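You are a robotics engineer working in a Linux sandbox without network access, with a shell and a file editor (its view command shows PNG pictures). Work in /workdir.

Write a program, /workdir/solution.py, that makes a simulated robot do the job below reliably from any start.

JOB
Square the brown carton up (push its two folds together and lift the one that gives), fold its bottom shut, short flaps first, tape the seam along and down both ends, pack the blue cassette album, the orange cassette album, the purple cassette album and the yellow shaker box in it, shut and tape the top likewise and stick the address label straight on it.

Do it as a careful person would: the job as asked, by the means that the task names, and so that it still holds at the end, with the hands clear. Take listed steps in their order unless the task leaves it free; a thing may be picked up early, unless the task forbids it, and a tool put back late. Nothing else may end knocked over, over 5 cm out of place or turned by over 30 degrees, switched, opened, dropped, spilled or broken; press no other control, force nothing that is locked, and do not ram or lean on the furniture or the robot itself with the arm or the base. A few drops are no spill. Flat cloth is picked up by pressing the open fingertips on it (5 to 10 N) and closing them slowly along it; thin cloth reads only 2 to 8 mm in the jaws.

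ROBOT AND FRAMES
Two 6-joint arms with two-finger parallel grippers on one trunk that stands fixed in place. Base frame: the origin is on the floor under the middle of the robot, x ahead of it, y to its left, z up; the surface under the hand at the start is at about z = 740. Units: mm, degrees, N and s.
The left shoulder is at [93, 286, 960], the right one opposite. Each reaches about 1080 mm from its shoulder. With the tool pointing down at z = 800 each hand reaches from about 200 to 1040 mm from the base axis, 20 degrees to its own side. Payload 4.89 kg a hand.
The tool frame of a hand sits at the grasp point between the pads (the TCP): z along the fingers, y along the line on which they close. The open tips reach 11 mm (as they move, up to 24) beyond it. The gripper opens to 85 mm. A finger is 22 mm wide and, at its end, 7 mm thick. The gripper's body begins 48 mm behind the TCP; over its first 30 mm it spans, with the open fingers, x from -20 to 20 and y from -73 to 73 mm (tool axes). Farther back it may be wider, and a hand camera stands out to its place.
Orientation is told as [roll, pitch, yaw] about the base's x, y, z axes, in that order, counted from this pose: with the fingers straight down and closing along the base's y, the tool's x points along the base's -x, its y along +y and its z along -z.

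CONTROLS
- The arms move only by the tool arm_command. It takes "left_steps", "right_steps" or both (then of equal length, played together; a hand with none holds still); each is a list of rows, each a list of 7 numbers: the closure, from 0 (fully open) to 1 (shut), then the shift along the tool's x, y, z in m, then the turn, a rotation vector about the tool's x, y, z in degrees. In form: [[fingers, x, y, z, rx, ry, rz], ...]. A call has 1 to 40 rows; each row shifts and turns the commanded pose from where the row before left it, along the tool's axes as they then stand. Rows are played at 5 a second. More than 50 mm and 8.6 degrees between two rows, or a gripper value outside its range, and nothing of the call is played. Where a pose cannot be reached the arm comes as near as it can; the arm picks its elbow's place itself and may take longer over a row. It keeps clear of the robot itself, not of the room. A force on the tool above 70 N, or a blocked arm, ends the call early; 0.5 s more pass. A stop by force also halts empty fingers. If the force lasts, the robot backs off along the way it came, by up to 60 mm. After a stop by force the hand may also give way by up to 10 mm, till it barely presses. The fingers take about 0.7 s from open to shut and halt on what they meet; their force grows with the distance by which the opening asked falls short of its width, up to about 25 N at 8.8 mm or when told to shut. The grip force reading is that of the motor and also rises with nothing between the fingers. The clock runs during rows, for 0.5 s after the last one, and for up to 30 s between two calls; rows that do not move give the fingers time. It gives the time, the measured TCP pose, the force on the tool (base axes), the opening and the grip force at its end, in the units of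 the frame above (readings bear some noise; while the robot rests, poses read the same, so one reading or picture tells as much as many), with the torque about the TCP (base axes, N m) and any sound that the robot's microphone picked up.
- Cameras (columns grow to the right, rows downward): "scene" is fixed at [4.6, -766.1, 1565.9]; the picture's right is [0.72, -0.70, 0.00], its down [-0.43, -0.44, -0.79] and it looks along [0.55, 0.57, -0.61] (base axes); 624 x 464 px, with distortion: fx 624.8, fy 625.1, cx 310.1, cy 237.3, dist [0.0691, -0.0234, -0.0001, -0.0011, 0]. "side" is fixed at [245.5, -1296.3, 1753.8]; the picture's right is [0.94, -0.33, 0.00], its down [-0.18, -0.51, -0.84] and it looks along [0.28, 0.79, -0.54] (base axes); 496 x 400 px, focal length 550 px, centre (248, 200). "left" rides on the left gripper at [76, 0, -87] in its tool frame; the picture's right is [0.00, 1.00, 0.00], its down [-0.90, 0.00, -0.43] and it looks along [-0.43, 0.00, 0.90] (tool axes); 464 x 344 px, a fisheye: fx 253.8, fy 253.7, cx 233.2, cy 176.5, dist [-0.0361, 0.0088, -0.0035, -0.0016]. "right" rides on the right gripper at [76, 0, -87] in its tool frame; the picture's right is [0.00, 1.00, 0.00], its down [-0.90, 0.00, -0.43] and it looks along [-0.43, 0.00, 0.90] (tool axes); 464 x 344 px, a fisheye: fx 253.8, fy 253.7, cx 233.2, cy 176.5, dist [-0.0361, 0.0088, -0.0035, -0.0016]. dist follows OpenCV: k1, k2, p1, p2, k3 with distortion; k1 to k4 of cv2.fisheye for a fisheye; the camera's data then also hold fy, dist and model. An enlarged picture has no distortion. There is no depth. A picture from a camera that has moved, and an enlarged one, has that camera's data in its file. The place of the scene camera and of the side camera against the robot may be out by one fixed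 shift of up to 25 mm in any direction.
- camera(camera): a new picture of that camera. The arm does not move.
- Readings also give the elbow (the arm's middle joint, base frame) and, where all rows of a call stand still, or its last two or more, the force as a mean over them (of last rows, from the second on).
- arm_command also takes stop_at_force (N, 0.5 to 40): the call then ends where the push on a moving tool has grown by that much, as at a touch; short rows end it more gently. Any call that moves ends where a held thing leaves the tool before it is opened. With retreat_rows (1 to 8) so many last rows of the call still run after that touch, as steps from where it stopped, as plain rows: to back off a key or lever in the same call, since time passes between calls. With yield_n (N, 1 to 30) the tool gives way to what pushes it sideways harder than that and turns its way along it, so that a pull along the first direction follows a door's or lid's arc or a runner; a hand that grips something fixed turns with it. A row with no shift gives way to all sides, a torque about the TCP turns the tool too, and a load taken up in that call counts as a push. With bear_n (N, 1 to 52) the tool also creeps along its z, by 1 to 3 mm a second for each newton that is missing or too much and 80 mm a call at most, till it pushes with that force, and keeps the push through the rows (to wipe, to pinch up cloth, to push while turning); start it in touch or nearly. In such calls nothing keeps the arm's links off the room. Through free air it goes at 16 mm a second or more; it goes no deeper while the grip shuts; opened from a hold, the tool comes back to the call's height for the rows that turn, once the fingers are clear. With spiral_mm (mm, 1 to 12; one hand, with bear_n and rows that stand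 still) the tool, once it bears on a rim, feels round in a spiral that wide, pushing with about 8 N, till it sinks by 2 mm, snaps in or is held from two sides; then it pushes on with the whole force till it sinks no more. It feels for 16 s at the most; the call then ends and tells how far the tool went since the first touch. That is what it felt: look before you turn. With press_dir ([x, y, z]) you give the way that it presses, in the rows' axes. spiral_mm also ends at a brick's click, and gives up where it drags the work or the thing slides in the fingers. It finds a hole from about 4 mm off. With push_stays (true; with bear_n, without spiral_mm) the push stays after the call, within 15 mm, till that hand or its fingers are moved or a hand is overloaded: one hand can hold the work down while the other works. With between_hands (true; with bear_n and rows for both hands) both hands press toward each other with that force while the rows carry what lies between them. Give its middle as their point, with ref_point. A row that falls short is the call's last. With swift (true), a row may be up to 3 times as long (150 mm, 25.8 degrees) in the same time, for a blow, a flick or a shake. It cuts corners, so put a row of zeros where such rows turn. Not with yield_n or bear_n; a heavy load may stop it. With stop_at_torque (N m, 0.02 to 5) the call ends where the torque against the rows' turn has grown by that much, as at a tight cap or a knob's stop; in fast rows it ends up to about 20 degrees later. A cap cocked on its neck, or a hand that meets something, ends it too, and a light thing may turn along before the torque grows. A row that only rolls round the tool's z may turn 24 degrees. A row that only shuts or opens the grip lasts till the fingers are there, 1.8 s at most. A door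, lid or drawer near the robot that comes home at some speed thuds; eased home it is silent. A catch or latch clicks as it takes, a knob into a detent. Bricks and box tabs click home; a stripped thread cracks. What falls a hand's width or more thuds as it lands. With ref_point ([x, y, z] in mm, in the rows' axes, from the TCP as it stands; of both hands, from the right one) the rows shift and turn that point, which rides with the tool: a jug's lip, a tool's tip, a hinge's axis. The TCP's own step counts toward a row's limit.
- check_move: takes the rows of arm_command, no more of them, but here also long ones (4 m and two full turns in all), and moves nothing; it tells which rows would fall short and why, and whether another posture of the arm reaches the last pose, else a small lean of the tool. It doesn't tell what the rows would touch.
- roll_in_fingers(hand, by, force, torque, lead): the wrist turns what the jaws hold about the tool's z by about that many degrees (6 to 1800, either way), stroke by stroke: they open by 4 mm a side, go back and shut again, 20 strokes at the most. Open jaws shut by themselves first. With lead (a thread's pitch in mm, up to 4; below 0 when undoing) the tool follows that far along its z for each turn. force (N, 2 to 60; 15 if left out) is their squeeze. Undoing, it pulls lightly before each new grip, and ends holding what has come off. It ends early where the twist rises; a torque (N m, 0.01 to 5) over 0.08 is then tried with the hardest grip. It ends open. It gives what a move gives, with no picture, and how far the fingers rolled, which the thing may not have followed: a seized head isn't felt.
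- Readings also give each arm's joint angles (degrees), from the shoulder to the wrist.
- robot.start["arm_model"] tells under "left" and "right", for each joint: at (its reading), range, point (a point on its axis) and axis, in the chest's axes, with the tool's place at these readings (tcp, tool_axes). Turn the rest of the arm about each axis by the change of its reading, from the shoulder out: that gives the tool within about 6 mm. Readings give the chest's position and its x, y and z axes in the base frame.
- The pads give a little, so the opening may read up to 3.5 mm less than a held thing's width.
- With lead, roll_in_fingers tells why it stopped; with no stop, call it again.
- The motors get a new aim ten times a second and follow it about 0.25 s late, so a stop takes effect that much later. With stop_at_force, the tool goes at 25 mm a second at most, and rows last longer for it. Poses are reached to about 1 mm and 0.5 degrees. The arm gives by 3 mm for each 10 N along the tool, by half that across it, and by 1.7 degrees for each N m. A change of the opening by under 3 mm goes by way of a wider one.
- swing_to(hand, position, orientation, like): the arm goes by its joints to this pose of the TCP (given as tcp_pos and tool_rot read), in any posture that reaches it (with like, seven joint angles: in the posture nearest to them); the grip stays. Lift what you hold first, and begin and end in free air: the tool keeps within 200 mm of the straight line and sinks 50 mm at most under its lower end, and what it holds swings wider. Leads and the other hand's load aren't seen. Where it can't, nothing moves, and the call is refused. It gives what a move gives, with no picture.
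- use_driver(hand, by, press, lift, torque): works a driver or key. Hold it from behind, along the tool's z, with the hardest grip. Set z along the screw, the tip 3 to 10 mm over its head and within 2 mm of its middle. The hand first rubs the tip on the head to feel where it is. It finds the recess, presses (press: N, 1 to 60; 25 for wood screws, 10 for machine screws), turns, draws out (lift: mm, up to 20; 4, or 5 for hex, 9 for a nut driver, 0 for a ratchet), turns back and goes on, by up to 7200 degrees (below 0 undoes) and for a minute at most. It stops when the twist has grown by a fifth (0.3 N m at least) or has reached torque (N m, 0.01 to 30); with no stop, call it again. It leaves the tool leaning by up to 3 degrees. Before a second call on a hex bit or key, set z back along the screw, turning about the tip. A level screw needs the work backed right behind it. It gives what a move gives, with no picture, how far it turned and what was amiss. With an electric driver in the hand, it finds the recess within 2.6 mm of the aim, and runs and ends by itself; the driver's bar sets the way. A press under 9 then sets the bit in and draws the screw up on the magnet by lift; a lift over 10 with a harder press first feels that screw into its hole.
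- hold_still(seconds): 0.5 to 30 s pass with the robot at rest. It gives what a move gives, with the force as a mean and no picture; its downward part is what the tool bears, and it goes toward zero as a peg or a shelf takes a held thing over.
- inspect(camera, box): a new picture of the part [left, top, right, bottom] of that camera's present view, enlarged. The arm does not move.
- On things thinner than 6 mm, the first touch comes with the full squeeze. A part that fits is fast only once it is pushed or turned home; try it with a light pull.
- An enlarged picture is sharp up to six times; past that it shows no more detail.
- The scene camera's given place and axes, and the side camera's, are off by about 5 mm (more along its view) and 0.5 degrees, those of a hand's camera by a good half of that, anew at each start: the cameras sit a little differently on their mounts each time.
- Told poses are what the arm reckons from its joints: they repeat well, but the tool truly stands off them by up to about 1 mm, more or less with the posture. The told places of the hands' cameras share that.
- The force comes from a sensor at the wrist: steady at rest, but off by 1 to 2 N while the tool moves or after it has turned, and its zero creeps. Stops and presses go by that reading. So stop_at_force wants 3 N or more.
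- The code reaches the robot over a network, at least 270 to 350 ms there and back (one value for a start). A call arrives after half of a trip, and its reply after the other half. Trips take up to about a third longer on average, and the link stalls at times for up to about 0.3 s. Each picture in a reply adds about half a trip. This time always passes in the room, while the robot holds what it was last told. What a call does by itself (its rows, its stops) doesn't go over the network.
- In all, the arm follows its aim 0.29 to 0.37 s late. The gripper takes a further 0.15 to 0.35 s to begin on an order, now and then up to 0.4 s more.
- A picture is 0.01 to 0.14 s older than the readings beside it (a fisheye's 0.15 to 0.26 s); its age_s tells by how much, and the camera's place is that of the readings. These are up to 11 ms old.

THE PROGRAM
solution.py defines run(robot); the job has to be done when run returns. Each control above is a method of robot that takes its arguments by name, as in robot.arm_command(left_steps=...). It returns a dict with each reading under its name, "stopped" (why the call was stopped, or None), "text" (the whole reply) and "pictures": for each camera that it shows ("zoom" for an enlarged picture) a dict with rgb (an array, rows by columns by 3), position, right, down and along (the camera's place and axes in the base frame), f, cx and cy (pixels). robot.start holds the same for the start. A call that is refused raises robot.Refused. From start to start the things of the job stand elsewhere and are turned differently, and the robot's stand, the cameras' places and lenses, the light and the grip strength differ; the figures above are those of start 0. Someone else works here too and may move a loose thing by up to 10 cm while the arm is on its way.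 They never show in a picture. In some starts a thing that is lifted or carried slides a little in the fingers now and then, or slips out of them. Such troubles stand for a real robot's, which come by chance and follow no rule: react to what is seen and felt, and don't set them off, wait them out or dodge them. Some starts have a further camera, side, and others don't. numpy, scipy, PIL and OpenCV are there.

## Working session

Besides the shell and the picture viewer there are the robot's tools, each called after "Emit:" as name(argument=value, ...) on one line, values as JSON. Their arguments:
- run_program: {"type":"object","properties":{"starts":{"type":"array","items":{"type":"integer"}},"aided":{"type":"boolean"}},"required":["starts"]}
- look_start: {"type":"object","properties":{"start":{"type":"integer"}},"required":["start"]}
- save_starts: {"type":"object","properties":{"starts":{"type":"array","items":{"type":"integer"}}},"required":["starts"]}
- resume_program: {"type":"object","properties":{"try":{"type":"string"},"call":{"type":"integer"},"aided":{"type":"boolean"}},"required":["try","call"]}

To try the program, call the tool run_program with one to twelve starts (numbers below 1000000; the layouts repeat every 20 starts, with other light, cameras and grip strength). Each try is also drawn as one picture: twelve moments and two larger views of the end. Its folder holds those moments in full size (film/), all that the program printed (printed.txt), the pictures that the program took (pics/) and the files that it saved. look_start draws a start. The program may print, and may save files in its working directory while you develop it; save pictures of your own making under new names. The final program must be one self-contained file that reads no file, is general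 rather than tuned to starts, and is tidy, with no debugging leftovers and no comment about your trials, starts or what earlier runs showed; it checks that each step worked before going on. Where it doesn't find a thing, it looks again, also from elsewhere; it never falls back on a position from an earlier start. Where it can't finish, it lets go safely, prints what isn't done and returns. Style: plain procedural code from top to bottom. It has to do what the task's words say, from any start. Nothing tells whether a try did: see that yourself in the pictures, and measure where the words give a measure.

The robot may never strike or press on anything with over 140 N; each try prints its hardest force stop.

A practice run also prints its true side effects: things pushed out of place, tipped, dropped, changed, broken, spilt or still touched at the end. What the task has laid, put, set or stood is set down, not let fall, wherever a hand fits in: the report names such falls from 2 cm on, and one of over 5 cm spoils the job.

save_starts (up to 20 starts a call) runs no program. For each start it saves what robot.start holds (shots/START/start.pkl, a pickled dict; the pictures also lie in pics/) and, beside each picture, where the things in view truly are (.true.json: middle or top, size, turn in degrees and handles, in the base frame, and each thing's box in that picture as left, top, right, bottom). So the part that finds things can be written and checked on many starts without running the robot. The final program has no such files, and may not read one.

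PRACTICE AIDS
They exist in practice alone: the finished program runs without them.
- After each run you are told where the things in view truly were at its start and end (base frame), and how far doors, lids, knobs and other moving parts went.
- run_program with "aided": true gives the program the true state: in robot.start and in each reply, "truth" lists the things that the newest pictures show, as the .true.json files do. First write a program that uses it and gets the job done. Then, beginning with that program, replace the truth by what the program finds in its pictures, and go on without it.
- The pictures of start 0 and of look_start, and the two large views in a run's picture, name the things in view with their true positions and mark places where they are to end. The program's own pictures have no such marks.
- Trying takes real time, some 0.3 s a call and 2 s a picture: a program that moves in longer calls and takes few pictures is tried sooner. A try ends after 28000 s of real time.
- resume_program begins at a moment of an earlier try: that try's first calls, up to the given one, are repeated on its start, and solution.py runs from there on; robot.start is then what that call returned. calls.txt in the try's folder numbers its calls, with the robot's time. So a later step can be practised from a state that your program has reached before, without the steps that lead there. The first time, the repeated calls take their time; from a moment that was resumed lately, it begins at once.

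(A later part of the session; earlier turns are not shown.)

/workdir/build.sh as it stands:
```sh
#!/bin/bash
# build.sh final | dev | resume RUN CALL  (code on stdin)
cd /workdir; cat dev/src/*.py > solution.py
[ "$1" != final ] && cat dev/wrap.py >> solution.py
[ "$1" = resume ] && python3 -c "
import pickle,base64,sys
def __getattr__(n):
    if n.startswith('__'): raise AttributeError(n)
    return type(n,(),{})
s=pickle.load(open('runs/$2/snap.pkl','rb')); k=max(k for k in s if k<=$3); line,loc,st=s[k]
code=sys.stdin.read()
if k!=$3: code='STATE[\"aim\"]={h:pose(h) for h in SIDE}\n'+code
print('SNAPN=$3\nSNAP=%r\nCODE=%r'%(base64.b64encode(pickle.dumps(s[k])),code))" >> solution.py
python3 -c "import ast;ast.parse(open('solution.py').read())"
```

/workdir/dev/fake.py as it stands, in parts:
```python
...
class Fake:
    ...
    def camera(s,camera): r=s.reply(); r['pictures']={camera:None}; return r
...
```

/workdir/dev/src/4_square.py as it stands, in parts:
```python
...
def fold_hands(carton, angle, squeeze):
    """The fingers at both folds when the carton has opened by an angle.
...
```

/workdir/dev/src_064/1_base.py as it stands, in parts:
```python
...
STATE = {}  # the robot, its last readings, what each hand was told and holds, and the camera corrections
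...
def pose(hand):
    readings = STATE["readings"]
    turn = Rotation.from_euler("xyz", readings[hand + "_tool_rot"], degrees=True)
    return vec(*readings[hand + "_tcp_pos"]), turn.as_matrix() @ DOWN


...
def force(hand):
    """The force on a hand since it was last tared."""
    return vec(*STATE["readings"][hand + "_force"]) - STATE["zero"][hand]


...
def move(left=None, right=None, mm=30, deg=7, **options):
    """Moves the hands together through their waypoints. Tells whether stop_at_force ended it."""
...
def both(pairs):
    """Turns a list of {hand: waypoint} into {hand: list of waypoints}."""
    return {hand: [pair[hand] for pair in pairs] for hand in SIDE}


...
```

View /tmp/m.png

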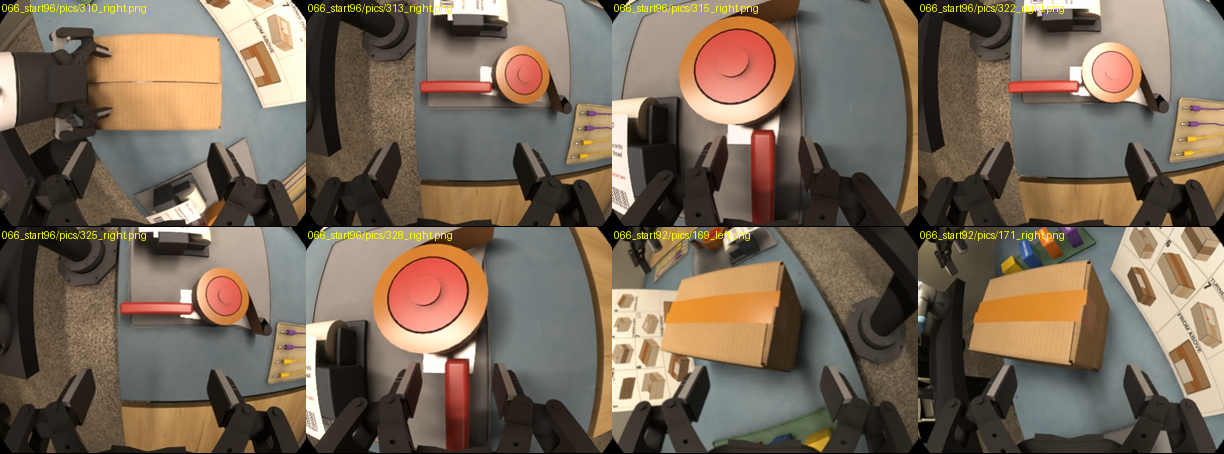

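Emit:
run_program(starts=[108,113,119,121,109,116,110,114])

```text
start 108: the program ran to its end; ended at 1015 s after 371 calls; force stops 0; side effects: none; picture: runs/070_start108/film.png
truly, at the start (base frame, mm): brown carton middle [469.0, 172.0, 742.0], turned -86.0 degrees; blue cassette album middle [559.0, 432.0, 780.0], turned 64.0 degrees; brown carton inside top [427.0, 169.0, 821.0], turned -86.0 degrees; orange cassette album middle [491.0, 462.0, 780.0], turned 66.0 degrees; purple cassette album middle [423.0, 492.0, 780.0], turned 68.0 degrees; yellow shaker box middle [634.0, 410.0, 778.0], turned 70.0 degrees; address label middle [407.0, -173.0, 819.0], turned -90.0 degrees; brown carton back top flap middle [568.0, 25.0, 751.0], turned to 0.0 degrees (shut 90.0, open 0.0); brown carton back wall middle [481.0, 18.0, 751.0], turned to 178.0 degrees (shut 90.0, open 0.0); carton leaflet middle [810.0, 68.0, 873.0], turned -85.0 degrees; brown carton back bottom flap middle [393.0, 11.0, 751.0], turned to 0.0 degrees (shut 90.0, open 0.0); brown carton front top flap middle [556.0, 179.0, 742.0], turned to 0.0 degrees (shut 90.0, open 0.0); brown carton left top flap middle [549.0, 216.0, 748.0], turned to 0.0 degrees (shut 90.0, open 0.0); label feeder middle [433.0, -173.0, 781.0], turned -90.0 degrees; brown carton left wall middle [466.0, 210.0, 748.0], turned to 2.0 degrees (shut 90.0, open 0.0); order tray middle [522.0, 448.0, 746.0], turned 66.0 degrees
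truly, at the end (base frame, mm): brown carton middle [516.0, -1.0, 790.0], turned 152.0 degrees; blue cassette album middle [621.0, 20.0, 783.0], turned 62.0 degrees; brown carton inside top [553.0, 69.0, 748.0], turned 152.0 degrees; orange cassette album middle [470.0, 102.0, 783.0], turned 62.0 degrees; purple cassette album middle [527.0, 72.0, 781.0], turned 63.0 degrees; yellow shaker box middle [578.0, 56.0, 780.0], turned 152.0 degrees; address label middle [514.0, 48.0, 840.0], turned -116.0 degrees; red tape gun middle [474.0, -310.0, 773.0], turned 2.0 degrees; order tray middle [522.0, 448.0, 746.0], turned 66.0 degrees; packing tray middle [493.0, -244.0, 744.0], turned -90.0 degrees; brown carton back top flap middle [567.0, 106.0, 838.0], turned to 89.8 degrees (shut 90.0, open 0.0); brown carton right top flap middle [483.0, 107.0, 834.0], turned to 89.7 degrees (shut 90.0, open 0.0); label feeder middle [433.0, -173.0, 781.0], turned -90.0 degrees; brown carton back wall middle [586.0, 141.0, 790.0], turned to 92.0 degrees (shut 90.0, open 0.0); purple patch plug middle [738.0, -429.0, 751.0], turned -90.0 degrees; brown carton right wall middle [448.0, 125.0, 790.0], turned to 88.0 degrees (shut 90.0, open 0.0)
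truly, parts that move: brown carton back top flap turns from 90 (shut) to 0 (open) degrees: 0 at the start, -1.4 to 90.3 on the way, 89.8 at the end; brown carton back wall turns from 90 (shut) to 0 (open) degrees: 178 at the start, 60 to 178 on the way, 92 at the end; brown carton back bottom flap turns from 90 (shut) to 0 (open) degrees: 0 at the start, -0.1 to 90.3 on the way, 90 at the end; brown carton front top flap turns from 90 (shut) to 0 (open) degrees: 0 at the start, 0 to 90.3 on the way, 89.8 at the end; brown carton left top flap turns from 90 (shut) to 0 (open) degrees: 0 at the start, -1.5 to 90.9 on the way, 89.7 at the end; brown carton left wall turns from 90 (shut) to 0 (open) degrees: 2 at the start, 2 to 120 on the way, 88 at the end; brown carton right wall turns from 90 (shut) to 0 (open) degrees: 2 at the start, 2 to 90.7 on the way, 88 at the end; brown carton right top flap turns from 90 (shut) to 0 (open) degrees: -0 at the start, -0.1 to 92.5 on the way, 89.7 at the end
calls 371 clock 1014.4

start 113: the program ran to its end; ended at 944 s after 346 calls; force stops 0; side effects: none; picture: runs/070_start113/film.png
truly, at the start (base frame, mm): brown carton middle [515.0, 160.0, 742.0], turned -90.0 degrees; blue cassette album middle [474.0, 419.0, 780.0], turned -97.0 degrees; brown carton inside top [473.0, 160.0, 821.0], turned -90.0 degrees; orange cassette album middle [548.0, 412.0, 780.0], turned -95.0 degrees; purple cassette album middle [622.0, 406.0, 780.0], turned -93.0 degrees; yellow shaker box middle [396.0, 415.0, 778.0], turned -91.0 degrees; address label middle [432.0, -219.0, 819.0], turned -93.0 degrees; brown carton back wall middle [516.0, 5.0, 751.0], turned to 178.0 degrees (shut 90.0, open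 0.0); brown carton back top flap middle [603.0, 5.0, 751.0], turned to 0.0 degrees (shut 90.0, open 0.0); brown carton right top flap middle [600.0, -32.0, 744.0], turned to -0.0 degrees (shut 90.0, open 0.0); brown carton right wall middle [516.0, -33.0, 744.0], turned to 2.0 degrees (shut 90.0, open 0.0); brown carton back bottom flap middle [428.0, 5.0, 751.0], turned to 0.0 degrees (shut 90.0, open 0.0); brown carton front top flap middle [603.0, 160.0, 742.0], turned to 0.0 degrees (shut 90.0, open 0.0); order tray middle [514.0, 415.0, 746.0], turned -95.0 degrees; brown carton left top flap middle [599.0, 198.0, 748.0], turned to 0.0 degrees (shut 90.0, open 0.0); brown carton left wall middle [515.0, 197.0, 748.0], turned to 2.0 degrees (shut 90.0, open 0.0)
truly, at the end (base frame, mm): brown carton middle [517.0, 0.0, 790.0], turned 152.0 degrees; blue cassette album middle [623.0, 21.0, 783.0], turned -118.0 degrees; brown carton inside top [555.0, 69.0, 748.0], turned 152.0 degrees; orange cassette album middle [474.0, 102.0, 783.0], turned -117.0 degrees; purple cassette album middle [531.0, 71.0, 781.0], turned -117.0 degrees; yellow shaker box middle [582.0, 59.0, 780.0], turned -27.0 degrees; address label middle [517.0, 48.0, 840.0], turned -115.0 degrees; red tape gun middle [495.0, -361.0, 773.0], turned -4.0 degrees; order tray middle [514.0, 415.0, 746.0], turned -95.0 degrees; packing tray middle [513.0, -295.0, 744.0], turned -93.0 degrees; label feeder middle [458.0, -220.0, 781.0], turned -93.0 degrees; brown carton back top flap middle [570.0, 107.0, 838.0], turned to 89.8 degrees (shut 90.0, open 0.0); brown carton right top flap middle [485.0, 108.0, 834.0], turned to 89.7 degrees (shut 90.0, open 0.0); brown carton back wall middle [588.0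, 141.0, 790.0], turned to 91.7 degrees (shut 90.0, open 0.0); brown carton right wall middle [450.0, 126.0, 790.0], turned to 88.3 degrees (shut 90.0, open 0.0); purple patch plug middle [738.0, -479.0, 751.0], turned -90.0 degrees
truly, parts that move: brown carton back wall turns from 90 (shut) to 0 (open) degrees: 178 at the start, 59.6 to 178 on the way, 91.7 at the end; brown carton back top flap turns from 90 (shut) to 0 (open) degrees: 0 at the start, -2.2 to 90.3 on the way, 89.8 at the end; brown carton right top flap turns from 90 (shut) to 0 (open) degrees: -0 at the start, -0 to 91.7 on the way, 89.7 at the end; brown carton right wall turns from 90 (shut) to 0 (open) degrees: 2 at the start, 2 to 120.4 on the way, 88.3 at the end; brown carton back bottom flap turns from 90 (shut) to 0 (open) degrees: 0 at the start, 0 to 90.3 on the way, 90 at the end; brown carton front top flap turns from 90 (shut) to 0 (open) degrees: 0 at the start, 0 to 90.3 on the way, 89.8 at the end; brown carton left top flap turns from 90 (shut) to 0 (open) degrees: 0 at the start, -1.5 to 90.3 on the way, 89.7 at the end; brown carton left wall turns from 90 (shut) to 0 (open) degrees: 2 at the start, 2 to 120.4 on the way, 88.3 at the end
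calls 346 clock 944.2

start 119: the program ran to its end; ended at 964 s after 351 calls; force stops 0; side effects: none; picture: runs/070_start119/film.png
truly, at the start (base frame, mm): brown carton middle [467.0, 189.0, 742.0], turned -71.0 degrees; blue cassette album middle [486.0, 550.0, 780.0], turned -169.0 degrees; brown carton inside top [427.0, 175.0, 821.0], turned -71.0 degrees; orange cassette album middle [503.0, 479.0, 780.0], turned -167.0 degrees; purple cassette album middle [521.0, 407.0, 780.0], turned -165.0 degrees; yellow shaker box middle [458.0, 624.0, 778.0], turned -163.0 degrees; address label middle [415.0, -183.0, 819.0], turned -90.0 degrees; brown carton back wall middle [518.0, 42.0, 751.0], turned to 178.0 degrees (shut 90.0, open 0.0); brown carton back top flap middle [601.0, 71.0, 751.0], turned to 0.0 degrees (shut 90.0, open 0.0); brown carton back bottom flap middle [435.0, 13.0, 751.0], turned to 0.0 degrees (shut 90.0, open 0.0); order tray middle [495.0, 512.0, 746.0], turned -167.0 degrees; label feeder middle [441.0, -183.0, 781.0], turned -90.0 degrees; brown carton front top flap middle [550.0, 218.0, 742.0], turned to 0.0 degrees (shut 90.0, open 0.0); carton leaflet middle [795.0, 210.0, 873.0], turned -99.0 degrees; brown carton left wall middle [455.0, 224.0, 748.0], turned to 2.0 degrees (shut 90.0, open 0.0); brown carton front bottom flap middle [384.0, 160.0, 742.0], turned to 0.0 degrees (shut 90.0, open 0.0)
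truly, at the end (base frame, mm): brown carton middle [516.0, -1.0, 790.0], turned 153.0 degrees; blue cassette album middle [627.0, 18.0, 783.0], turned -118.0 degrees; brown carton inside top [552.0, 69.0, 748.0], turned 153.0 degrees; orange cassette album middle [476.0, 97.0, 783.0], turned -116.0 degrees; purple cassette album middle [530.0, 68.0, 781.0], turned -118.0 degrees; yellow shaker box middle [581.0, 54.0, 780.0], turned -28.0 degrees; address label middle [515.0, 45.0, 840.0], turned -117.0 degrees; red tape gun middle [492.0, -321.0, 773.0], turned 0.0 degrees; order tray middle [495.0, 512.0, 746.0], turned -167.0 degrees; packing tray middle [499.0, -255.0, 744.0], turned -90.0 degrees; label feeder middle [441.0, -183.0, 781.0], turned -90.0 degrees; brown carton back top flap middle [572.0, 104.0, 838.0], turned to 89.9 degrees (shut 90.0, open 0.0); brown carton right top flap middle [484.0, 103.0, 834.0], turned to 89.7 degrees (shut 90.0, open 0.0); brown carton back wall middle [590.0, 139.0, 790.0], turned to 89.1 degrees (shut 90.0, open 0.0); purple patch plug middle [738.0, -428.0, 751.0], turned -90.0 degrees; purple patch plug middle [738.0, -469.0, 751.0], turned -90.0 degrees
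truly, parts that move: brown carton back wall turns from 90 (shut) to 0 (open) degrees: 178 at the start, 59.1 to 178 on the way, 89.1 at the end; brown carton back top flap turns from 90 (shut) to 0 (open) degrees: 0 at the start, -1.2 to 90.3 on the way, 89.9 at the end; brown carton back bottom flap turns from 90 (shut) to 0 (open) degrees: 0 at the start, 0 to 90.3 on the way, 90 at the end; brown carton front top flap turns from 90 (shut) to 0 (open) degrees: 0 at the start, -3.2 to 90.3 on the way, 90 at the end; brown carton left wall turns from 90 (shut) to 0 (open) degrees: 2 at the start, 2 to 120.9 on the way, 90.9 at the end; brown carton front bottom flap turns from 90 (shut) to 0 (open) degrees: 0 at the start, -4.1 to 90.3 on the way, 90 at the end; brown carton left top flap turns from 90 (shut) to 0 (open) degrees: 0 at the start, -3.6 to 90.5 on the way, 89.7 at the end; brown carton right bottom flap turns from 90 (shut) to 0 (open) degrees: -0 at the start, -0.7 to 90.7 on the way, 89.7 at the end
calls 351 clock 964.1

start 121: the program ran to its end; ended at 993 s after 367 calls; force stops 0; side effects: none; picture: runs/070_start121/film.png
truly, at the start (base frame, mm): brown carton middle [501.0, -4.0, 742.0], turned -105.0 degrees; blue cassette album middle [499.0, 251.0, 780.0], turned -78.0 degrees; brown carton inside top [460.0, 7.0, 821.0], turned -105.0 degrees; orange cassette album middle [571.0, 269.0, 780.0], turned -76.0 degrees; purple cassette album middle [642.0, 287.0, 780.0], turned -74.0 degrees; yellow shaker box middle [426.0, 222.0, 778.0], turned -72.0 degrees; address label middle [420.0, -386.0, 819.0], turned -93.0 degrees; brown carton back top flap middle [544.0, -177.0, 751.0], turned to 0.0 degrees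 (shut 90.0, open 0.0); brown carton front top flap middle [585.0, -27.0, 742.0], turned to 0.0 degrees (shut 90.0, open 0.0); brown carton left top flap middle [591.0, 10.0, 748.0], turned to 0.0 degrees (shut 90.0, open 0.0); brown carton back wall middle [460.0, -153.0, 751.0], turned to 178.0 degrees (shut 90.0, open 0.0); brown carton left wall middle [511.0, 32.0, 748.0], turned to 2.0 degrees (shut 90.0, open 0.0); brown carton right top flap middle [531.0, -212.0, 744.0], turned to -0.0 degrees (shut 90.0, open 0.0); brown carton right wall middle [450.0, -190.0, 744.0], turned to 2.0 degrees (shut 90.0, open 0.0); red patch plug middle [738.0, 429.0, 751.0], turned -90.0 degrees; carton leaflet middle [814.0, -132.0, 873.0], turned -96.0 degrees
truly, at the end (base frame, mm): brown carton middle [519.0, -69.0, 790.0], turned 151.0 degrees; blue cassette album middle [625.0, -47.0, 783.0], turned -118.0 degrees; brown carton inside top [557.0, 0.0, 748.0], turned 151.0 degrees; orange cassette album middle [475.0, 33.0, 783.0], turned -118.0 degrees; purple cassette album middle [533.0, 5.0, 781.0], turned -117.0 degrees; yellow shaker box middle [583.0, -11.0, 780.0], turned -27.0 degrees; address label middle [518.0, -22.0, 840.0], turned -119.0 degrees; label feeder middle [446.0, -388.0, 781.0], turned -93.0 degrees; red tape gun middle [484.0, -527.0, 773.0], turned -4.0 degrees; packing tray middle [501.0, -463.0, 744.0], turned -93.0 degrees; order tray middle [538.0, 261.0, 746.0], turned -76.0 degrees; red patch plug middle [738.0, 429.0, 751.0], turned -90.0 degrees; red patch plug middle [738.0, 469.0, 751.0], turned -90.0 degrees; green patch plug middle [738.0, 511.0, 751.0], turned -90.0 degrees; green patch plug middle [738.0, 551.0, 751.0], turned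 -90.0 degrees; brown carton right top flap middle [487.0, 40.0, 834.0], turned to 89.7 degrees (shut 90.0, open 0.0)
truly, parts that move: brown carton back top flap turns from 90 (shut) to 0 (open) degrees: 0 at the start, -3.3 to 90.3 on the way, 89.8 at the end; brown carton front top flap turns from 90 (shut) to 0 (open) degrees: 0 at the start, 0 to 90.3 on the way, 90 at the end; brown carton left top flap turns from 90 (shut) to 0 (open) degrees: 0 at the start, -1.6 to 90.8 on the way, 89.7 at the end; brown carton back wall turns from 90 (shut) to 0 (open) degrees: 178 at the start, 59.4 to 178 on the way, 92.3 at the end; brown carton left wall turns from 90 (shut) to 0 (open) degrees: 2 at the start, 2 to 120.6 on the way, 87.7 at the end; brown carton right top flap turns from 90 (shut) to 0 (open) degrees: -0 at the start, -0 to 91.2 on the way, 89.7 at the end; brown carton right wall turns from 90 (shut) to 0 (open) degrees: 2 at the start, 2 to 120.6 on the way, 87.7 at the end; brown carton left bottom flap turns from 90 (shut) to 0 (open) degrees: 0 at the start, -1.3 to 90.5 on the way, 89.7 at the end
calls 367 clock 993.2

start 109: the program ran to its end; ended at 1003 s after 369 calls; force stops 0; side effects: none; picture: runs/070_start109/film.png
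truly, at the start (base frame, mm): brown carton middle [561.0, 153.0, 742.0], turned -88.0 degrees; blue cassette album middle [673.0, 403.0, 780.0], turned -78.0 degrees; brown carton inside top [519.0, 152.0, 821.0], turned -88.0 degrees; orange cassette album middle [745.0, 420.0, 780.0], turned -76.0 degrees; purple cassette album middle [817.0, 438.0, 780.0], turned -74.0 degrees; yellow shaker box middle [600.0, 374.0, 778.0], turned -72.0 degrees; address label middle [469.0, -247.0, 819.0], turned -95.0 degrees; brown carton back wall middle [568.0, -1.0, 751.0], turned to 178.0 degrees (shut 90.0, open 0.0); brown carton back bottom flap middle [480.0, -5.0, 751.0], turned to 0.0 degrees (shut 90.0, open 0.0); brown carton back top flap middle [655.0, 2.0, 751.0], turned to 0.0 degrees (shut 90.0, open 0.0); brown carton front bottom flap middle [474.0, 150.0, 742.0], turned to 0.0 degrees (shut 90.0, open 0.0); brown carton left wall middle [559.0, 191.0, 748.0], turned to 2.0 degrees (shut 90.0, open 0.0); brown carton front top flap middle [649.0, 157.0, 742.0], turned to 0.0 degrees (shut 90.0, open 0.0); brown carton left bottom flap middle [476.0, 187.0, 748.0], turned to 0.0 degrees (shut 90.0, open 0.0); brown carton left top flap middle [643.0, 195.0, 748.0], turned to 0.0 degrees (shut 90.0, open 0.0); order tray middle [712.0, 412.0, 746.0], turned -76.0 degrees
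truly, at the end (base frame, mm): brown carton middle [523.0, -8.0, 790.0], turned 152.0 degrees; brown carton inside top [560.0, 62.0, 748.0], turned 152.0 degrees; yellow shaker box middle [589.0, 48.0, 781.0], turned -27.0 degrees; address label middle [521.0, 40.0, 840.0], turned -119.0 degrees; red tape gun middle [531.0, -390.0, 773.0], turned -6.0 degrees; label feeder middle [495.0, -249.0, 781.0], turned -95.0 degrees; packing tray middle [548.0, -326.0, 744.0], turned -95.0 degrees; brown carton right top flap middle [491.0, 100.0, 834.0], turned to 89.7 degrees (shut 90.0, open 0.0); brown carton back top flap middle [577.0, 98.0, 838.0], turned to 89.8 degrees (shut 90.0, open 0.0); order tray middle [712.0, 412.0, 746.0], turned -76.0 degrees; brown carton back wall middle [596.0, 133.0, 790.0], turned to 90.8 degrees (shut 90.0, open 0.0); brown carton right wall middle [456.0, 118.0, 790.0], turned to 89.2 degrees (shut 90.0, open 0.0); purple patch plug middle [788.0, -479.0, 751.0], turned -90.0 degrees
truly, parts that move: brown carton back wall turns from 90 (shut) to 0 (open) degrees: 178 at the start, 59.4 to 178 on the way, 90.8 at the end; brown carton back bottom flap turns from 90 (shut) to 0 (open) degrees: 0 at the start, -1.4 to 90 on the way, 90 at the end; brown carton back top flap turns from 90 (shut) to 0 (open) degrees: 0 at the start, -2.5 to 90.3 on the way, 89.8 at the end; brown carton front bottom flap turns from 90 (shut) to 0 (open) degrees: 0 at the start, -6.7 to 90.3 on the way, 90 at the end; brown carton left wall turns from 90 (shut) to 0 (open) degrees: 2 at the start, 2 to 120.6 on the way, 89.2 at the end; brown carton front top flap turns from 90 (shut) to 0 (open) degrees: 0 at the start, -1.9 to 90.3 on the way, 89.8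 at the end; brown carton left bottom flap turns from 90 (shut) to 0 (open) degrees: 0 at the start, -0.4 to 91 on the way, 89.7 at the end; brown carton left top flap turns from 90 (shut) to 0 (open) degrees: 0 at the start, -1.5 to 90.7 on the way, 89.7 at the end
calls 369 clock 1002.6

start 116: the program ran to its end; ended at 945 s after 357 calls; force stops 0; side effects: none; picture: runs/070_start116/film.png
truly, at the start (base frame, mm): brown carton middle [587.0, 152.0, 742.0], turned -77.0 degrees; blue cassette album middle [567.0, 551.0, 780.0], turned -162.0 degrees; brown carton inside top [546.0, 143.0, 821.0], turned -77.0 degrees; orange cassette album middle [592.0, 482.0, 780.0], turned -160.0 degrees; purple cassette album middle [616.0, 412.0, 780.0], turned -158.0 degrees; yellow shaker box middle [531.0, 621.0, 778.0], turned -156.0 degrees; address label middle [505.0, -219.0, 819.0], turned -88.0 degrees; brown carton back bottom flap middle [535.0, -18.0, 751.0], turned to 0.0 degrees (shut 90.0, open 0.0); brown carton back wall middle [621.0, 1.0, 751.0], turned to 178.0 degrees (shut 90.0, open 0.0); brown carton right bottom flap middle [547.0, -54.0, 744.0], turned to -0.0 degrees (shut 90.0, open 0.0); brown carton right wall middle [629.0, -36.0, 744.0], turned to 2.0 degrees (shut 90.0, open 0.0); brown carton front bottom flap middle [501.0, 133.0, 742.0], turned to 0.0 degrees (shut 90.0, open 0.0); brown carton back top flap middle [706.0, 20.0, 751.0], turned to 0.0 degrees (shut 90.0, open 0.0); brown carton left bottom flap middle [497.0, 170.0, 748.0], turned to 0.0 degrees (shut 90.0, open 0.0); brown carton left wall middle [578.0, 189.0, 748.0], turned to 2.0 degrees (shut 90.0, open 0.0); brown carton right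 top flap middle [711.0, -17.0, 744.0], turned to -0.0 degrees (shut 90.0, open 0.0)
truly, at the end (base frame, mm): brown carton middle [572.0, 10.0, 790.0], turned 152.0 degrees; brown carton inside top [609.0, 80.0, 748.0], turned 152.0 degrees; orange cassette album middle [529.0, 113.0, 783.0], turned -117.0 degrees; purple cassette album middle [585.0, 84.0, 781.0], turned -117.0 degrees; address label middle [569.0, 57.0, 840.0], turned -118.0 degrees; red tape gun middle [583.0, -353.0, 773.0], turned 1.0 degrees; label feeder middle [531.0, -218.0, 781.0], turned -88.0 degrees; order tray middle [580.0, 514.0, 746.0], turned -160.0 degrees; packing tray middle [592.0, -288.0, 744.0], turned -88.0 degrees; brown carton right top flap middle [540.0, 118.0, 834.0], turned to 89.7 degrees (shut 90.0, open 0.0); brown carton back top flap middle [624.0, 118.0, 838.0], turned to 89.8 degrees (shut 90.0, open 0.0); brown carton right wall middle [504.0, 136.0, 790.0], turned to 88.4 degrees (shut 90.0, open 0.0); brown carton back wall middle [643.0, 152.0, 790.0], turned to 91.6 degrees (shut 90.0, open 0.0); brown carton front top flap middle [591.0, 45.0, 838.0], turned to 89.8 degrees (shut 90.0, open 0.0); brown carton right bottom flap middle [540.0, 118.0, 745.0], turned to 89.7 degrees (shut 90.0, open 0.0)
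truly, parts that move: brown carton back bottom flap turns from 90 (shut) to 0 (open) degrees: 0 at the start, -1.2 to 90.3 on the way, 90 at the end; brown carton back wall turns from 90 (shut) to 0 (open) degrees: 178 at the start, 60 to 178 on the way, 91.6 at the end; brown carton right bottom flap turns from 90 (shut) to 0 (open) degrees: -0 at the start, -2.1 to 90 on the way, 89.7 at the end; brown carton right wall turns from 90 (shut) to 0 (open) degrees: 2 at the start, 2 to 120 on the way, 88.4 at the end; brown carton front bottom flap turns from 90 (shut) to 0 (open) degrees: 0 at the start, -7.4 to 90.3 on the way, 90 at the end; brown carton back top flap turns from 90 (shut) to 0 (open) degrees: 0 at the start, -2.2 to 90.3 on the way, 89.8 at the end; brown carton left bottom flap turns from 90 (shut) to 0 (open) degrees: 0 at the start, -1.2 to 90 on the way, 89.7 at the end; brown carton left wall turns from 90 (shut) to 0 (open) degrees: 2 at the start, 2 to 120 on the way, 88.4 at the end
calls 357 clock 944.6

start 110: the program ran to its end; ended at 97 s after 44 calls; force stops 1, the hardest at 75 N; side effects: none; picture: runs/070_start110/film.png
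truly, at the start (base frame, mm): brown carton middle [633.0, 189.0, 742.0], turned -89.0 degrees; blue cassette album middle [646.0, 544.0, 780.0], turned 142.0 degrees; brown carton inside top [591.0, 188.0, 821.0], turned -89.0 degrees; orange cassette album middle [603.0, 483.0, 780.0], turned 144.0 degrees; purple cassette album middle [560.0, 423.0, 780.0], turned 146.0 degrees; yellow shaker box middle [684.0, 613.0, 778.0], turned 148.0 degrees; address label middle [576.0, -169.0, 819.0], turned -90.0 degrees; order tray middle [623.0, 511.0, 746.0], turned 144.0 degrees; brown carton back bottom flap middle [548.0, 32.0, 751.0], turned to 0.0 degrees (shut 90.0, open 0.0); brown carton left bottom flap middle [549.0, 225.0, 748.0], turned to 0.0 degrees (shut 90.0, open 0.0); brown carton back wall middle [636.0, 34.0, 751.0], turned to 178.0 degrees (shut 90.0, open 0.0); brown carton front bottom flap middle [546.0, 187.0, 742.0], turned to 0.0 degrees (shut 90.0, open 0.0); brown carton left wall middle [633.0, 226.0, 748.0], turned to 2.0 degrees (shut 90.0, open 0.0); label feeder middle [602.0, -169.0, 781.0], turned -90.0 degrees; brown carton back top flap middle [724.0, 35.0, 751.0], turned to 0.0 degrees (shut 90.0, open 0.0); brown carton left top flap middle [716.0, 228.0, 748.0], turned to 0.0 degrees (shut 90.0, open 0.0)
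truly, at the end (base frame, mm): brown carton middle [640.0, 184.0, 742.0], turned -93.0 degrees; blue cassette album middle [646.0, 544.0, 780.0], turned 142.0 degrees; brown carton inside top [598.0, 186.0, 821.0], turned -93.0 degrees; orange cassette album middle [603.0, 483.0, 780.0], turned 144.0 degrees; purple cassette album middle [560.0, 423.0, 780.0], turned 146.0 degrees; yellow shaker box middle [684.0, 613.0, 778.0], turned 148.0 degrees; address label middle [576.0, -169.0, 819.0], turned -90.0 degrees; red tape gun middle [656.0, -306.0, 773.0], turned 0.0 degrees; order tray middle [623.0, 511.0, 746.0], turned 144.0 degrees; brown carton left bottom flap middle [559.0, 225.0, 749.0], turned to -0.4 degrees (shut 90.0, open 0.0); label feeder middle [602.0, -169.0, 781.0], turned -90.0 degrees; brown carton left wall middle [642.0, 221.0, 748.0], turned to 2.0 degrees (shut 90.0, open 0.0); packing tray middle [662.0, -240.0, 744.0], turned -90.0 degrees; brown carton front bottom flap middle [553.0, 188.0, 742.0], turned to 0.7 degrees (shut 90.0, open 0.0); brown carton left top flap middle [726.0, 217.0, 748.0], turned to 0.5 degrees (shut 90.0, open 0.0)
truly, parts that move: brown carton back bottom flap turns from 90 (shut) to 0 (open) degrees: 0 at the start, -0.1 to 0 on the way, -0.1 at the end; brown carton left bottom flap turns from 90 (shut) to 0 (open) degrees: 0 at the start, -0.4 to 0 on the way, -0.4 at the end; brown carton back wall turns from 90 (shut) to 0 (open) degrees: 178 at the start, 178 to 178 on the way, 178 at the end; brown carton front bottom flap turns from 90 (shut) to 0 (open) degrees: 0 at the start, 0 to 0.7 on the way, 0.7 at the end; brown carton left wall turns from 90 (shut) to 0 (open) degrees: 2 at the start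, 2 to 2 on the way, 2 at the end; brown carton back top flap turns from 90 (shut) to 0 (open) degrees: 0 at the start, 0 to 0.7 on the way, 0.5 at the end; brown carton left top flap turns from 90 (shut) to 0 (open) degrees: 0 at the start, 0 to 0.5 on the way, 0.5 at the end; brown carton front top flap turns from 90 (shut) to 0 (open) degrees: 0 at the start, -0.5 to 0 on the way, -0.3 at the end
FAIL after call 41 ['do_job:1385', 'square_up:723', 'open_carton:707', 'move:188', 'require:98']
Stopped: stopped in row 22 (left hand): the force on the tool passed its limit at 75 N (the readings are from after the stop); the commanded pose is now the measured one. Not done: square the carton up, fold the bottom shut, tape the bottom, pack the four things, fold the top shut, tape the top, stick the label on.
calls 44 clock 97.1

start 114: the program ran to its end; ended at 968 s after 367 calls; force stops 0; side effects: none; picture: runs/070_start114/film.png
truly, at the start (base frame, mm): brown carton middle [691.0, 15.0, 742.0], turned -89.0 degrees; blue cassette album middle [710.0, 399.0, 780.0], turned 149.0 degrees; brown carton inside top [648.0, 14.0, 821.0], turned -89.0 degrees; orange cassette album middle [675.0, 334.0, 780.0], turned 151.0 degrees; purple cassette album middle [639.0, 269.0, 780.0], turned 153.0 degrees; yellow shaker box middle [739.0, 472.0, 778.0], turned 155.0 degrees; address label middle [614.0, -344.0, 819.0], turned -90.0 degrees; brown carton back bottom flap middle [606.0, -142.0, 751.0], turned to 0.0 degrees (shut 90.0, open 0.0); brown carton back wall middle [694.0, -140.0, 751.0], turned to 178.0 degrees (shut 90.0, open 0.0); brown carton front bottom flap middle [603.0, 13.0, 742.0], turned to 0.0 degrees (shut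 90.0, open 0.0); brown carton left bottom flap middle [606.0, 51.0, 748.0], turned to 0.0 degrees (shut 90.0, open 0.0); brown carton left wall middle [690.0, 53.0, 748.0], turned to 2.0 degrees (shut 90.0, open 0.0); brown carton back top flap middle [781.0, -138.0, 751.0], turned to 0.0 degrees (shut 90.0, open 0.0); order tray middle [691.0, 364.0, 746.0], turned 151.0 degrees; brown carton front top flap middle [778.0, 17.0, 742.0], turned to 0.0 degrees (shut 90.0, open 0.0); brown carton left top flap middle [773.0, 54.0, 748.0], turned to 0.0 degrees (shut 90.0, open 0.0)
truly, at the end (base frame, mm): brown carton middle [595.0, -67.0, 790.0], turned 152.0 degrees; blue cassette album middle [702.0, -46.0, 783.0], turned 62.0 degrees; brown carton inside top [632.0, 3.0, 748.0], turned 152.0 degrees; orange cassette album middle [551.0, 35.0, 783.0], turned 63.0 degrees; purple cassette album middle [609.0, 8.0, 781.0], turned 63.0 degrees; yellow shaker box middle [659.0, -8.0, 780.0], turned -117.0 degrees; address label middle [594.0, -18.0, 840.0], turned -118.0 degrees; label feeder middle [640.0, -344.0, 781.0], turned -90.0 degrees; red tape gun middle [690.0, -481.0, 773.0], turned -1.0 degrees; order tray middle [691.0, 364.0, 746.0], turned 151.0 degrees; packing tray middle [699.0, -416.0, 744.0], turned -90.0 degrees; brown carton right top flap middle [563.0, 39.0, 834.0], turned to 89.7 degrees (shut 90.0, open 0.0)
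truly, parts that move: brown carton back bottom flap turns from 90 (shut) to 0 (open) degrees: 0 at the start, -0.2 to 90.1 on the way, 90 at the end; brown carton back wall turns from 90 (shut) to 0 (open) degrees: 178 at the start, 59.1 to 178 on the way, 90.2 at the end; brown carton front bottom flap turns from 90 (shut) to 0 (open) degrees: 0 at the start, -6.6 to 90.3 on the way, 90 at the end; brown carton left bottom flap turns from 90 (shut) to 0 (open) degrees: 0 at the start, -0.7 to 90 on the way, 89.7 at the end; brown carton left wall turns from 90 (shut) to 0 (open) degrees: 2 at the start, 2 to 120.9 on the way, 89.8 at the end; brown carton back top flap turns from 90 (shut) to 0 (open) degrees: 0 at the start, -3.3 to 90.3 on the way, 89.7 at the end; brown carton front top flap turns from 90 (shut) to 0 (open) degrees: 0 at the start, 0 to 90.3 on the way, 89.8 at the end; brown carton left top flap turns from 90 (shut) to 0 (open) degrees: 0 at the start, -0.9 to 90.4 on the way, 89.7 at the end
calls 367 clock 967.8
```

```bash
cd /workdir; sed -n '/LOC flat/,$p' runs/070_start110/log.txt | grep -v -E "^==|album|shaker" | tail -22 | cut -c1-170; for r in runs/064_start70 runs/070_start116 runs/070_start113; do grep open_carton $r/log.txt | sed -n '2,4p' | cut -c1-150; done
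```

```text
   ROOMY_PLACE (array([639.2, 128.6, 748. ]), array([-0.1, -1. ,  0. ]))
25 50s slide_flat:660<square_up:719 l[632 230 785] F[ 1.6  8.8 -1.7] o85.1 g0 r[635  -9 785] F[-0.6  3.9  3.9] o85.1 g0
26 52s slide_flat:661<square_up:719 l[632 230 772] F[ 2.7  8.1 -1.3] o85.1 g0 r[635  -9 773] F[-0.6  3.5  4.8] o85.1 g0
27 53s slide_flat:663<square_up:719 l[632 230 761] F[1.9 9.4 2.7] o85.1 g0 r[635  -9 764] F[ 0.3  2.  11.6] o85.6 g1
28 55s press:285<slide_flat:664 l[632 230 760] F[1.8 9.  2.8] o85.1 g0 r[635  -9 764] F[-1.6  2.3 14.2] o85.6 g1
29 56s press:285<slide_flat:664 l[632 230 760] F[1.3 9.1 3.6] o85.1 g0 r[635  -9 764] F[-2.   2.5 14.7] o85.6 g1
30 57s press:285<slide_flat:664 l[632 230 760] F[0.4 9.6 7.2] o85.6 g0 r[636  -9 764] F[-1.8  2.2 14.4] o85.6 g1
31 59s slide_flat:665<square_up:719 l[646 247 759] F[-0.1  5.2  6.9] o85.6 g0 r[633   8 764] F[-1.3 -0.9 14.8] o85.6 g1
32 60s slide_flat:666<square_up:719 l[646 248 799] F[ 3.2  8.3 -2.3] o85.1 g0 r[632   9 800] F[-0.5  2.6  3.8] o85.1 g0
33 66s find_flat:646<square_up:716 l[702 298 935] F[-0.4  0.6  0.6] o85.1 g0 r[684 -41 936] F[-0.5 -0.8 -0.6] o85.1 g0
35 pic left find_flat:646<square_up:716
36 pic right find_flat:646<square_up:716
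   LOC flat carton ok [639.6 127.6] -93.1 s0.80 q0.72  
   ROOMY_PLACE (array([639.6, 127.6, 748. ]), array([-0.1, -1. ,  0. ]))
37 75s open_carton:694<square_up:723 l[651 323 793] F[2.2 7.8 0.6] o50.4 g0 r[628 -80 787] F[-0.2  3.3  3.7] o49.9 g0
38 78s open_carton:695<square_up:723 l[650 323 768] F[ 0.1  0.3 -1.2] o50.4 g0 r[629 -78 763] F[0.3 0.2 0.7] o49.9 g0
39 81s open_carton:699<square_up:723 l[650 328 763] F[ 0.9  4.5 -1.2] o50.4 g1
40 82s open_carton:700<square_up:723 l[651 327 764] F[ 0.8 31.3 -0.4] o50.4 g1 r[629 -79 763] F[ -3.3 -31.3   4.1] o50.4 g0
41 88s open_carton:707<square_up:723 l[649 315 798] F[ 0.9  0.7 -3.1] o50.4 g0 r[631 -80 874] F[-0.8 -0.2 -0.1] o49.9 g0 stopped in row 22 (left hand): the force on the t
42 90s let_go:264<clear_hands:275 l[649 315 798] F[-0.3  0.7 -2.9] o80.3 g0
43 91s let_go:264<clear_hands:275 r[631 -81 876] F[-0.7 -0.2  0. ] o80.3 g0
44 97s clear_hands:276 l[ 521  405 1089] F[-2.3 -8.2 -0.1] o85.1 g0 r[ 518 -403 1087] F[ 0.2 -3.2 -3.6] o85.1 g0
37 74s open_carton:695<square_up:723 l[654 324 768] F[ 0.3 -0.3  0.2] o50.4 g0 r[632 -79 762] F[ 0.1  0.1 -0.2] o50.1 g0
38 78s open_carton:699<square_up:723 l[655 327 761] F[ 0.5 -0.5 -1.6] o50.4 g0
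39 79s open_carton:700<square_up:723 l[655 326 762] F[ 2.5 28.7 -1.1] o50.4 g0 r[633 -79 762] F[ -2.1 -29.3   2.3] o50.4 g1
38 78s open_carton:695<square_up:723 l[561 275 768] F[0.  0.4 0. ] o50.4 g0 r[ 647 -118  763] F[-0.2  0.1  0.5] o50.0 g0
39 80s open_carton:699<square_up:723 l[560 278 763] F[-0.6  0.2  0. ] o50.4 g0
40 82s open_carton:700<square_up:723 l[561 277 763] F[-6.2 27.4  2.1] o50.4 g0 r[ 648 -118  763] F[  5.2 -25.9   1.2] o50.4 g0
26 51s open_carton:695<square_up:723 l[516 279 768] F[-0.5 -0.3  0.9] o50.4 g0 r[ 514 -124  763] F[-0.1  0.2  0.3] o49.9 g0
27 54s open_carton:699<square_up:723 l[516 282 763] F[ 0.5  2.4 -0.7] o50.4 g0
28 56s open_carton:700<square_up:723 l[516 282 764] F[ 1.5 32.6  0.4] o50.4 g0 r[ 513 -123  762] F[  0.6 -30.9   2.5] o50.4 g0
```

```bash
cd /workdir && ./build.sh resume 070_start110 40 <<'EOF'
print(carton)
for st in [(2,20),(3,20),(4, 20), (5.5,19), (7, 18), (10, 15), (15, 12)]:
    move(**fold_hands(carton,*st),mm=10)
    print(st,pose('left')[0],force('left'),pose('right')[0],force('right'))
    if st[0] in (2,4,7,15): STATE['robot'].inspect(camera='right',box=[100,150,364,344])
EOF
```

```text
(no output)
```

Emit:
resume_program(try="070_start110", call=40)

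```text
start 110: the program ran to its end; ended at 94 s after 11 calls; force stops 0; side effects: to carton is still touched; to carton right is still touched; to carton left is still touched; picture: runs/071_start110/film.png
truly, at the start (base frame, mm): brown carton middle [633.0, 189.0, 742.0], turned -89.0 degrees; blue cassette album middle [646.0, 544.0, 780.0], turned 142.0 degrees; brown carton inside top [591.0, 188.0, 821.0], turned -89.0 degrees; orange cassette album middle [603.0, 483.0, 780.0], turned 144.0 degrees; purple cassette album middle [560.0, 423.0, 780.0], turned 146.0 degrees; yellow shaker box middle [684.0, 613.0, 778.0], turned 148.0 degrees; address label middle [576.0, -169.0, 819.0], turned -90.0 degrees; order tray middle [623.0, 511.0, 746.0], turned 144.0 degrees; brown carton back bottom flap middle [548.0, 32.0, 751.0], turned to 0.0 degrees (shut 90.0, open 0.0); brown carton left bottom flap middle [549.0, 225.0, 748.0], turned to 0.0 degrees (shut 90.0, open 0.0); brown carton back wall middle [636.0, 34.0, 751.0], turned to 178.0 degrees (shut 90.0, open 0.0); brown carton front bottom flap middle [546.0, 187.0, 742.0], turned to 0.0 degrees (shut 90.0, open 0.0); brown carton left wall middle [633.0, 226.0, 748.0], turned to 2.0 degrees (shut 90.0, open 0.0); label feeder middle [602.0, -169.0, 781.0], turned -90.0 degrees; brown carton back top flap middle [724.0, 35.0, 751.0], turned to 0.0 degrees (shut 90.0, open 0.0); brown carton left top flap middle [716.0, 228.0, 748.0], turned to 0.0 degrees (shut 90.0, open 0.0)
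truly, at the end (base frame, mm): brown carton middle [644.0, 199.0, 752.0], turned -93.0 degrees; blue cassette album middle [646.0, 544.0, 780.0], turned 142.0 degrees; brown carton inside top [603.0, 208.0, 831.0], turned -93.0 degrees; orange cassette album middle [603.0, 483.0, 780.0], turned 144.0 degrees; purple cassette album middle [560.0, 423.0, 780.0], turned 146.0 degrees; yellow shaker box middle [684.0, 613.0, 778.0], turned 148.0 degrees; address label middle [576.0, -169.0, 819.0], turned -90.0 degrees; brown carton left wall middle [646.0, 237.0, 755.0], turned to 2.1 degrees (shut 90.0, open 0.0); brown carton right wall middle [634.0, 7.0, 772.0], turned to 2.1 degrees (shut 90.0, open 0.0); label feeder middle [602.0, -169.0, 781.0], turned -90.0 degrees; brown carton left top flap middle [730.0, 232.0, 755.0], turned to 0.0 degrees (shut 90.0, open 0.0); brown carton left bottom flap middle [563.0, 241.0, 755.0], turned to 0.0 degrees (shut 90.0, open 0.0); brown carton right bottom flap middle [551.0, 12.0, 772.0], turned to 0.0 degrees (shut 90.0, open 0.0); brown carton right top flap middle [718.0, 3.0, 772.0], turned to 0.0 degrees (shut 90.0, open 0.0); brown carton back wall middle [636.0, 46.0, 775.0], turned to 177.9 degrees (shut 90.0, open 0.0); brown carton front top flap middle [732.0, 194.0, 752.0], turned to 0.0 degrees (shut 90.0, open 0.0)
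truly, parts that move: brown carton back bottom flap turns from 90 (shut) to 0 (open) degrees: 0 at the start, 0 to 0 on the way, 0 at the end; brown carton left bottom flap turns from 90 (shut) to 0 (open) degrees: 0 at the start, 0 to 0 on the way, 0 at the end; brown carton back wall turns from 90 (shut) to 0 (open) degrees: 178 at the start, 177.9 to 178 on the way, 177.9 at the end; brown carton front bottom flap turns from 90 (shut) to 0 (open) degrees: 0 at the start, 0 to 0.1 on the way, 0.1 at the end; brown carton left wall turns from 90 (shut) to 0 (open) degrees: 2 at the start, 2 to 2.1 on the way, 2.1 at the end; brown carton back top flap turns from 90 (shut) to 0 (open) degrees: 0 at the start, 0 to 0 on the way, 0 at the end; brown carton left top flap turns from 90 (shut) to 0 (open) degrees: 0 at the start, 0 to 0 on the way, 0 at the end; brown carton front top flap turns from 90 (shut) to 0 (open) degrees: 0 at the start, 0 to 0 on the way, 0 at the end
(array([639.6, 127.6, 748. ]), array([-0.1, -1. ,  0. ]))
(2, 20) [651.7 330.3 763.8] [ 2.8 32.3 -0.1] [629.7 -75.1 763.1] [ -3.1 -35.2   2.7]
(3, 20) [651.6 330.3 763.6] [ 3.2 32.4  1.1] [628.9 -75.4 763.6] [ -2.6 -31.5  -1. ]
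(4, 20) [651.  329.9 763.5] [ 2.6 31.5 -0.4] [628.9 -75.5 766.6] [ -2.6 -31.2  -0.6]
(5.5, 19) [650.8 328.6 763.5] [ 1.6 31.4  0.3] [628.4 -77.1 770.5] [ -2.1 -30.5  -0.3]
(7, 18) [650.9 328.2 763.4] [ 1.5 30.6 -0.6] [628.9 -77.3 774.8] [ -2.7 -29.9  -0.6]
(10, 15) [650.9 326.7 763.3] [ 2.3 25.7  0.1] [628.8 -78.6 783.4] [ -2.2 -24.2   0. ]
(15, 12) [650.6 324.4 763.3] [ 1.9 24.1  0.4] [628.9 -80.  797. ] [ -2. -22.   1.]
calls 47 clock 92.8
```

```bash
cd /workdir; ./build.sh resume 070_start110 40 <<'EOF'
def ang():
    r=STATE['robot'].camera(camera='right')
    return [(t['name'][13:],t['now']) for t in r['truth'] if 'wall' in t['name']][:1]
move(**both([fold_hands(carton,*st) for st in [(4, 20), (7, 18), (10, 15)]]),mm=10)
for st in [(10,15),(10,11),(10,8),(10,5),(10,3),(10,1.5)]:
    move(**fold_hands(carton,*st),mm=10)
    print(st,force('left'),force('right'),ang())
EOF
```

```text
(no output)
```

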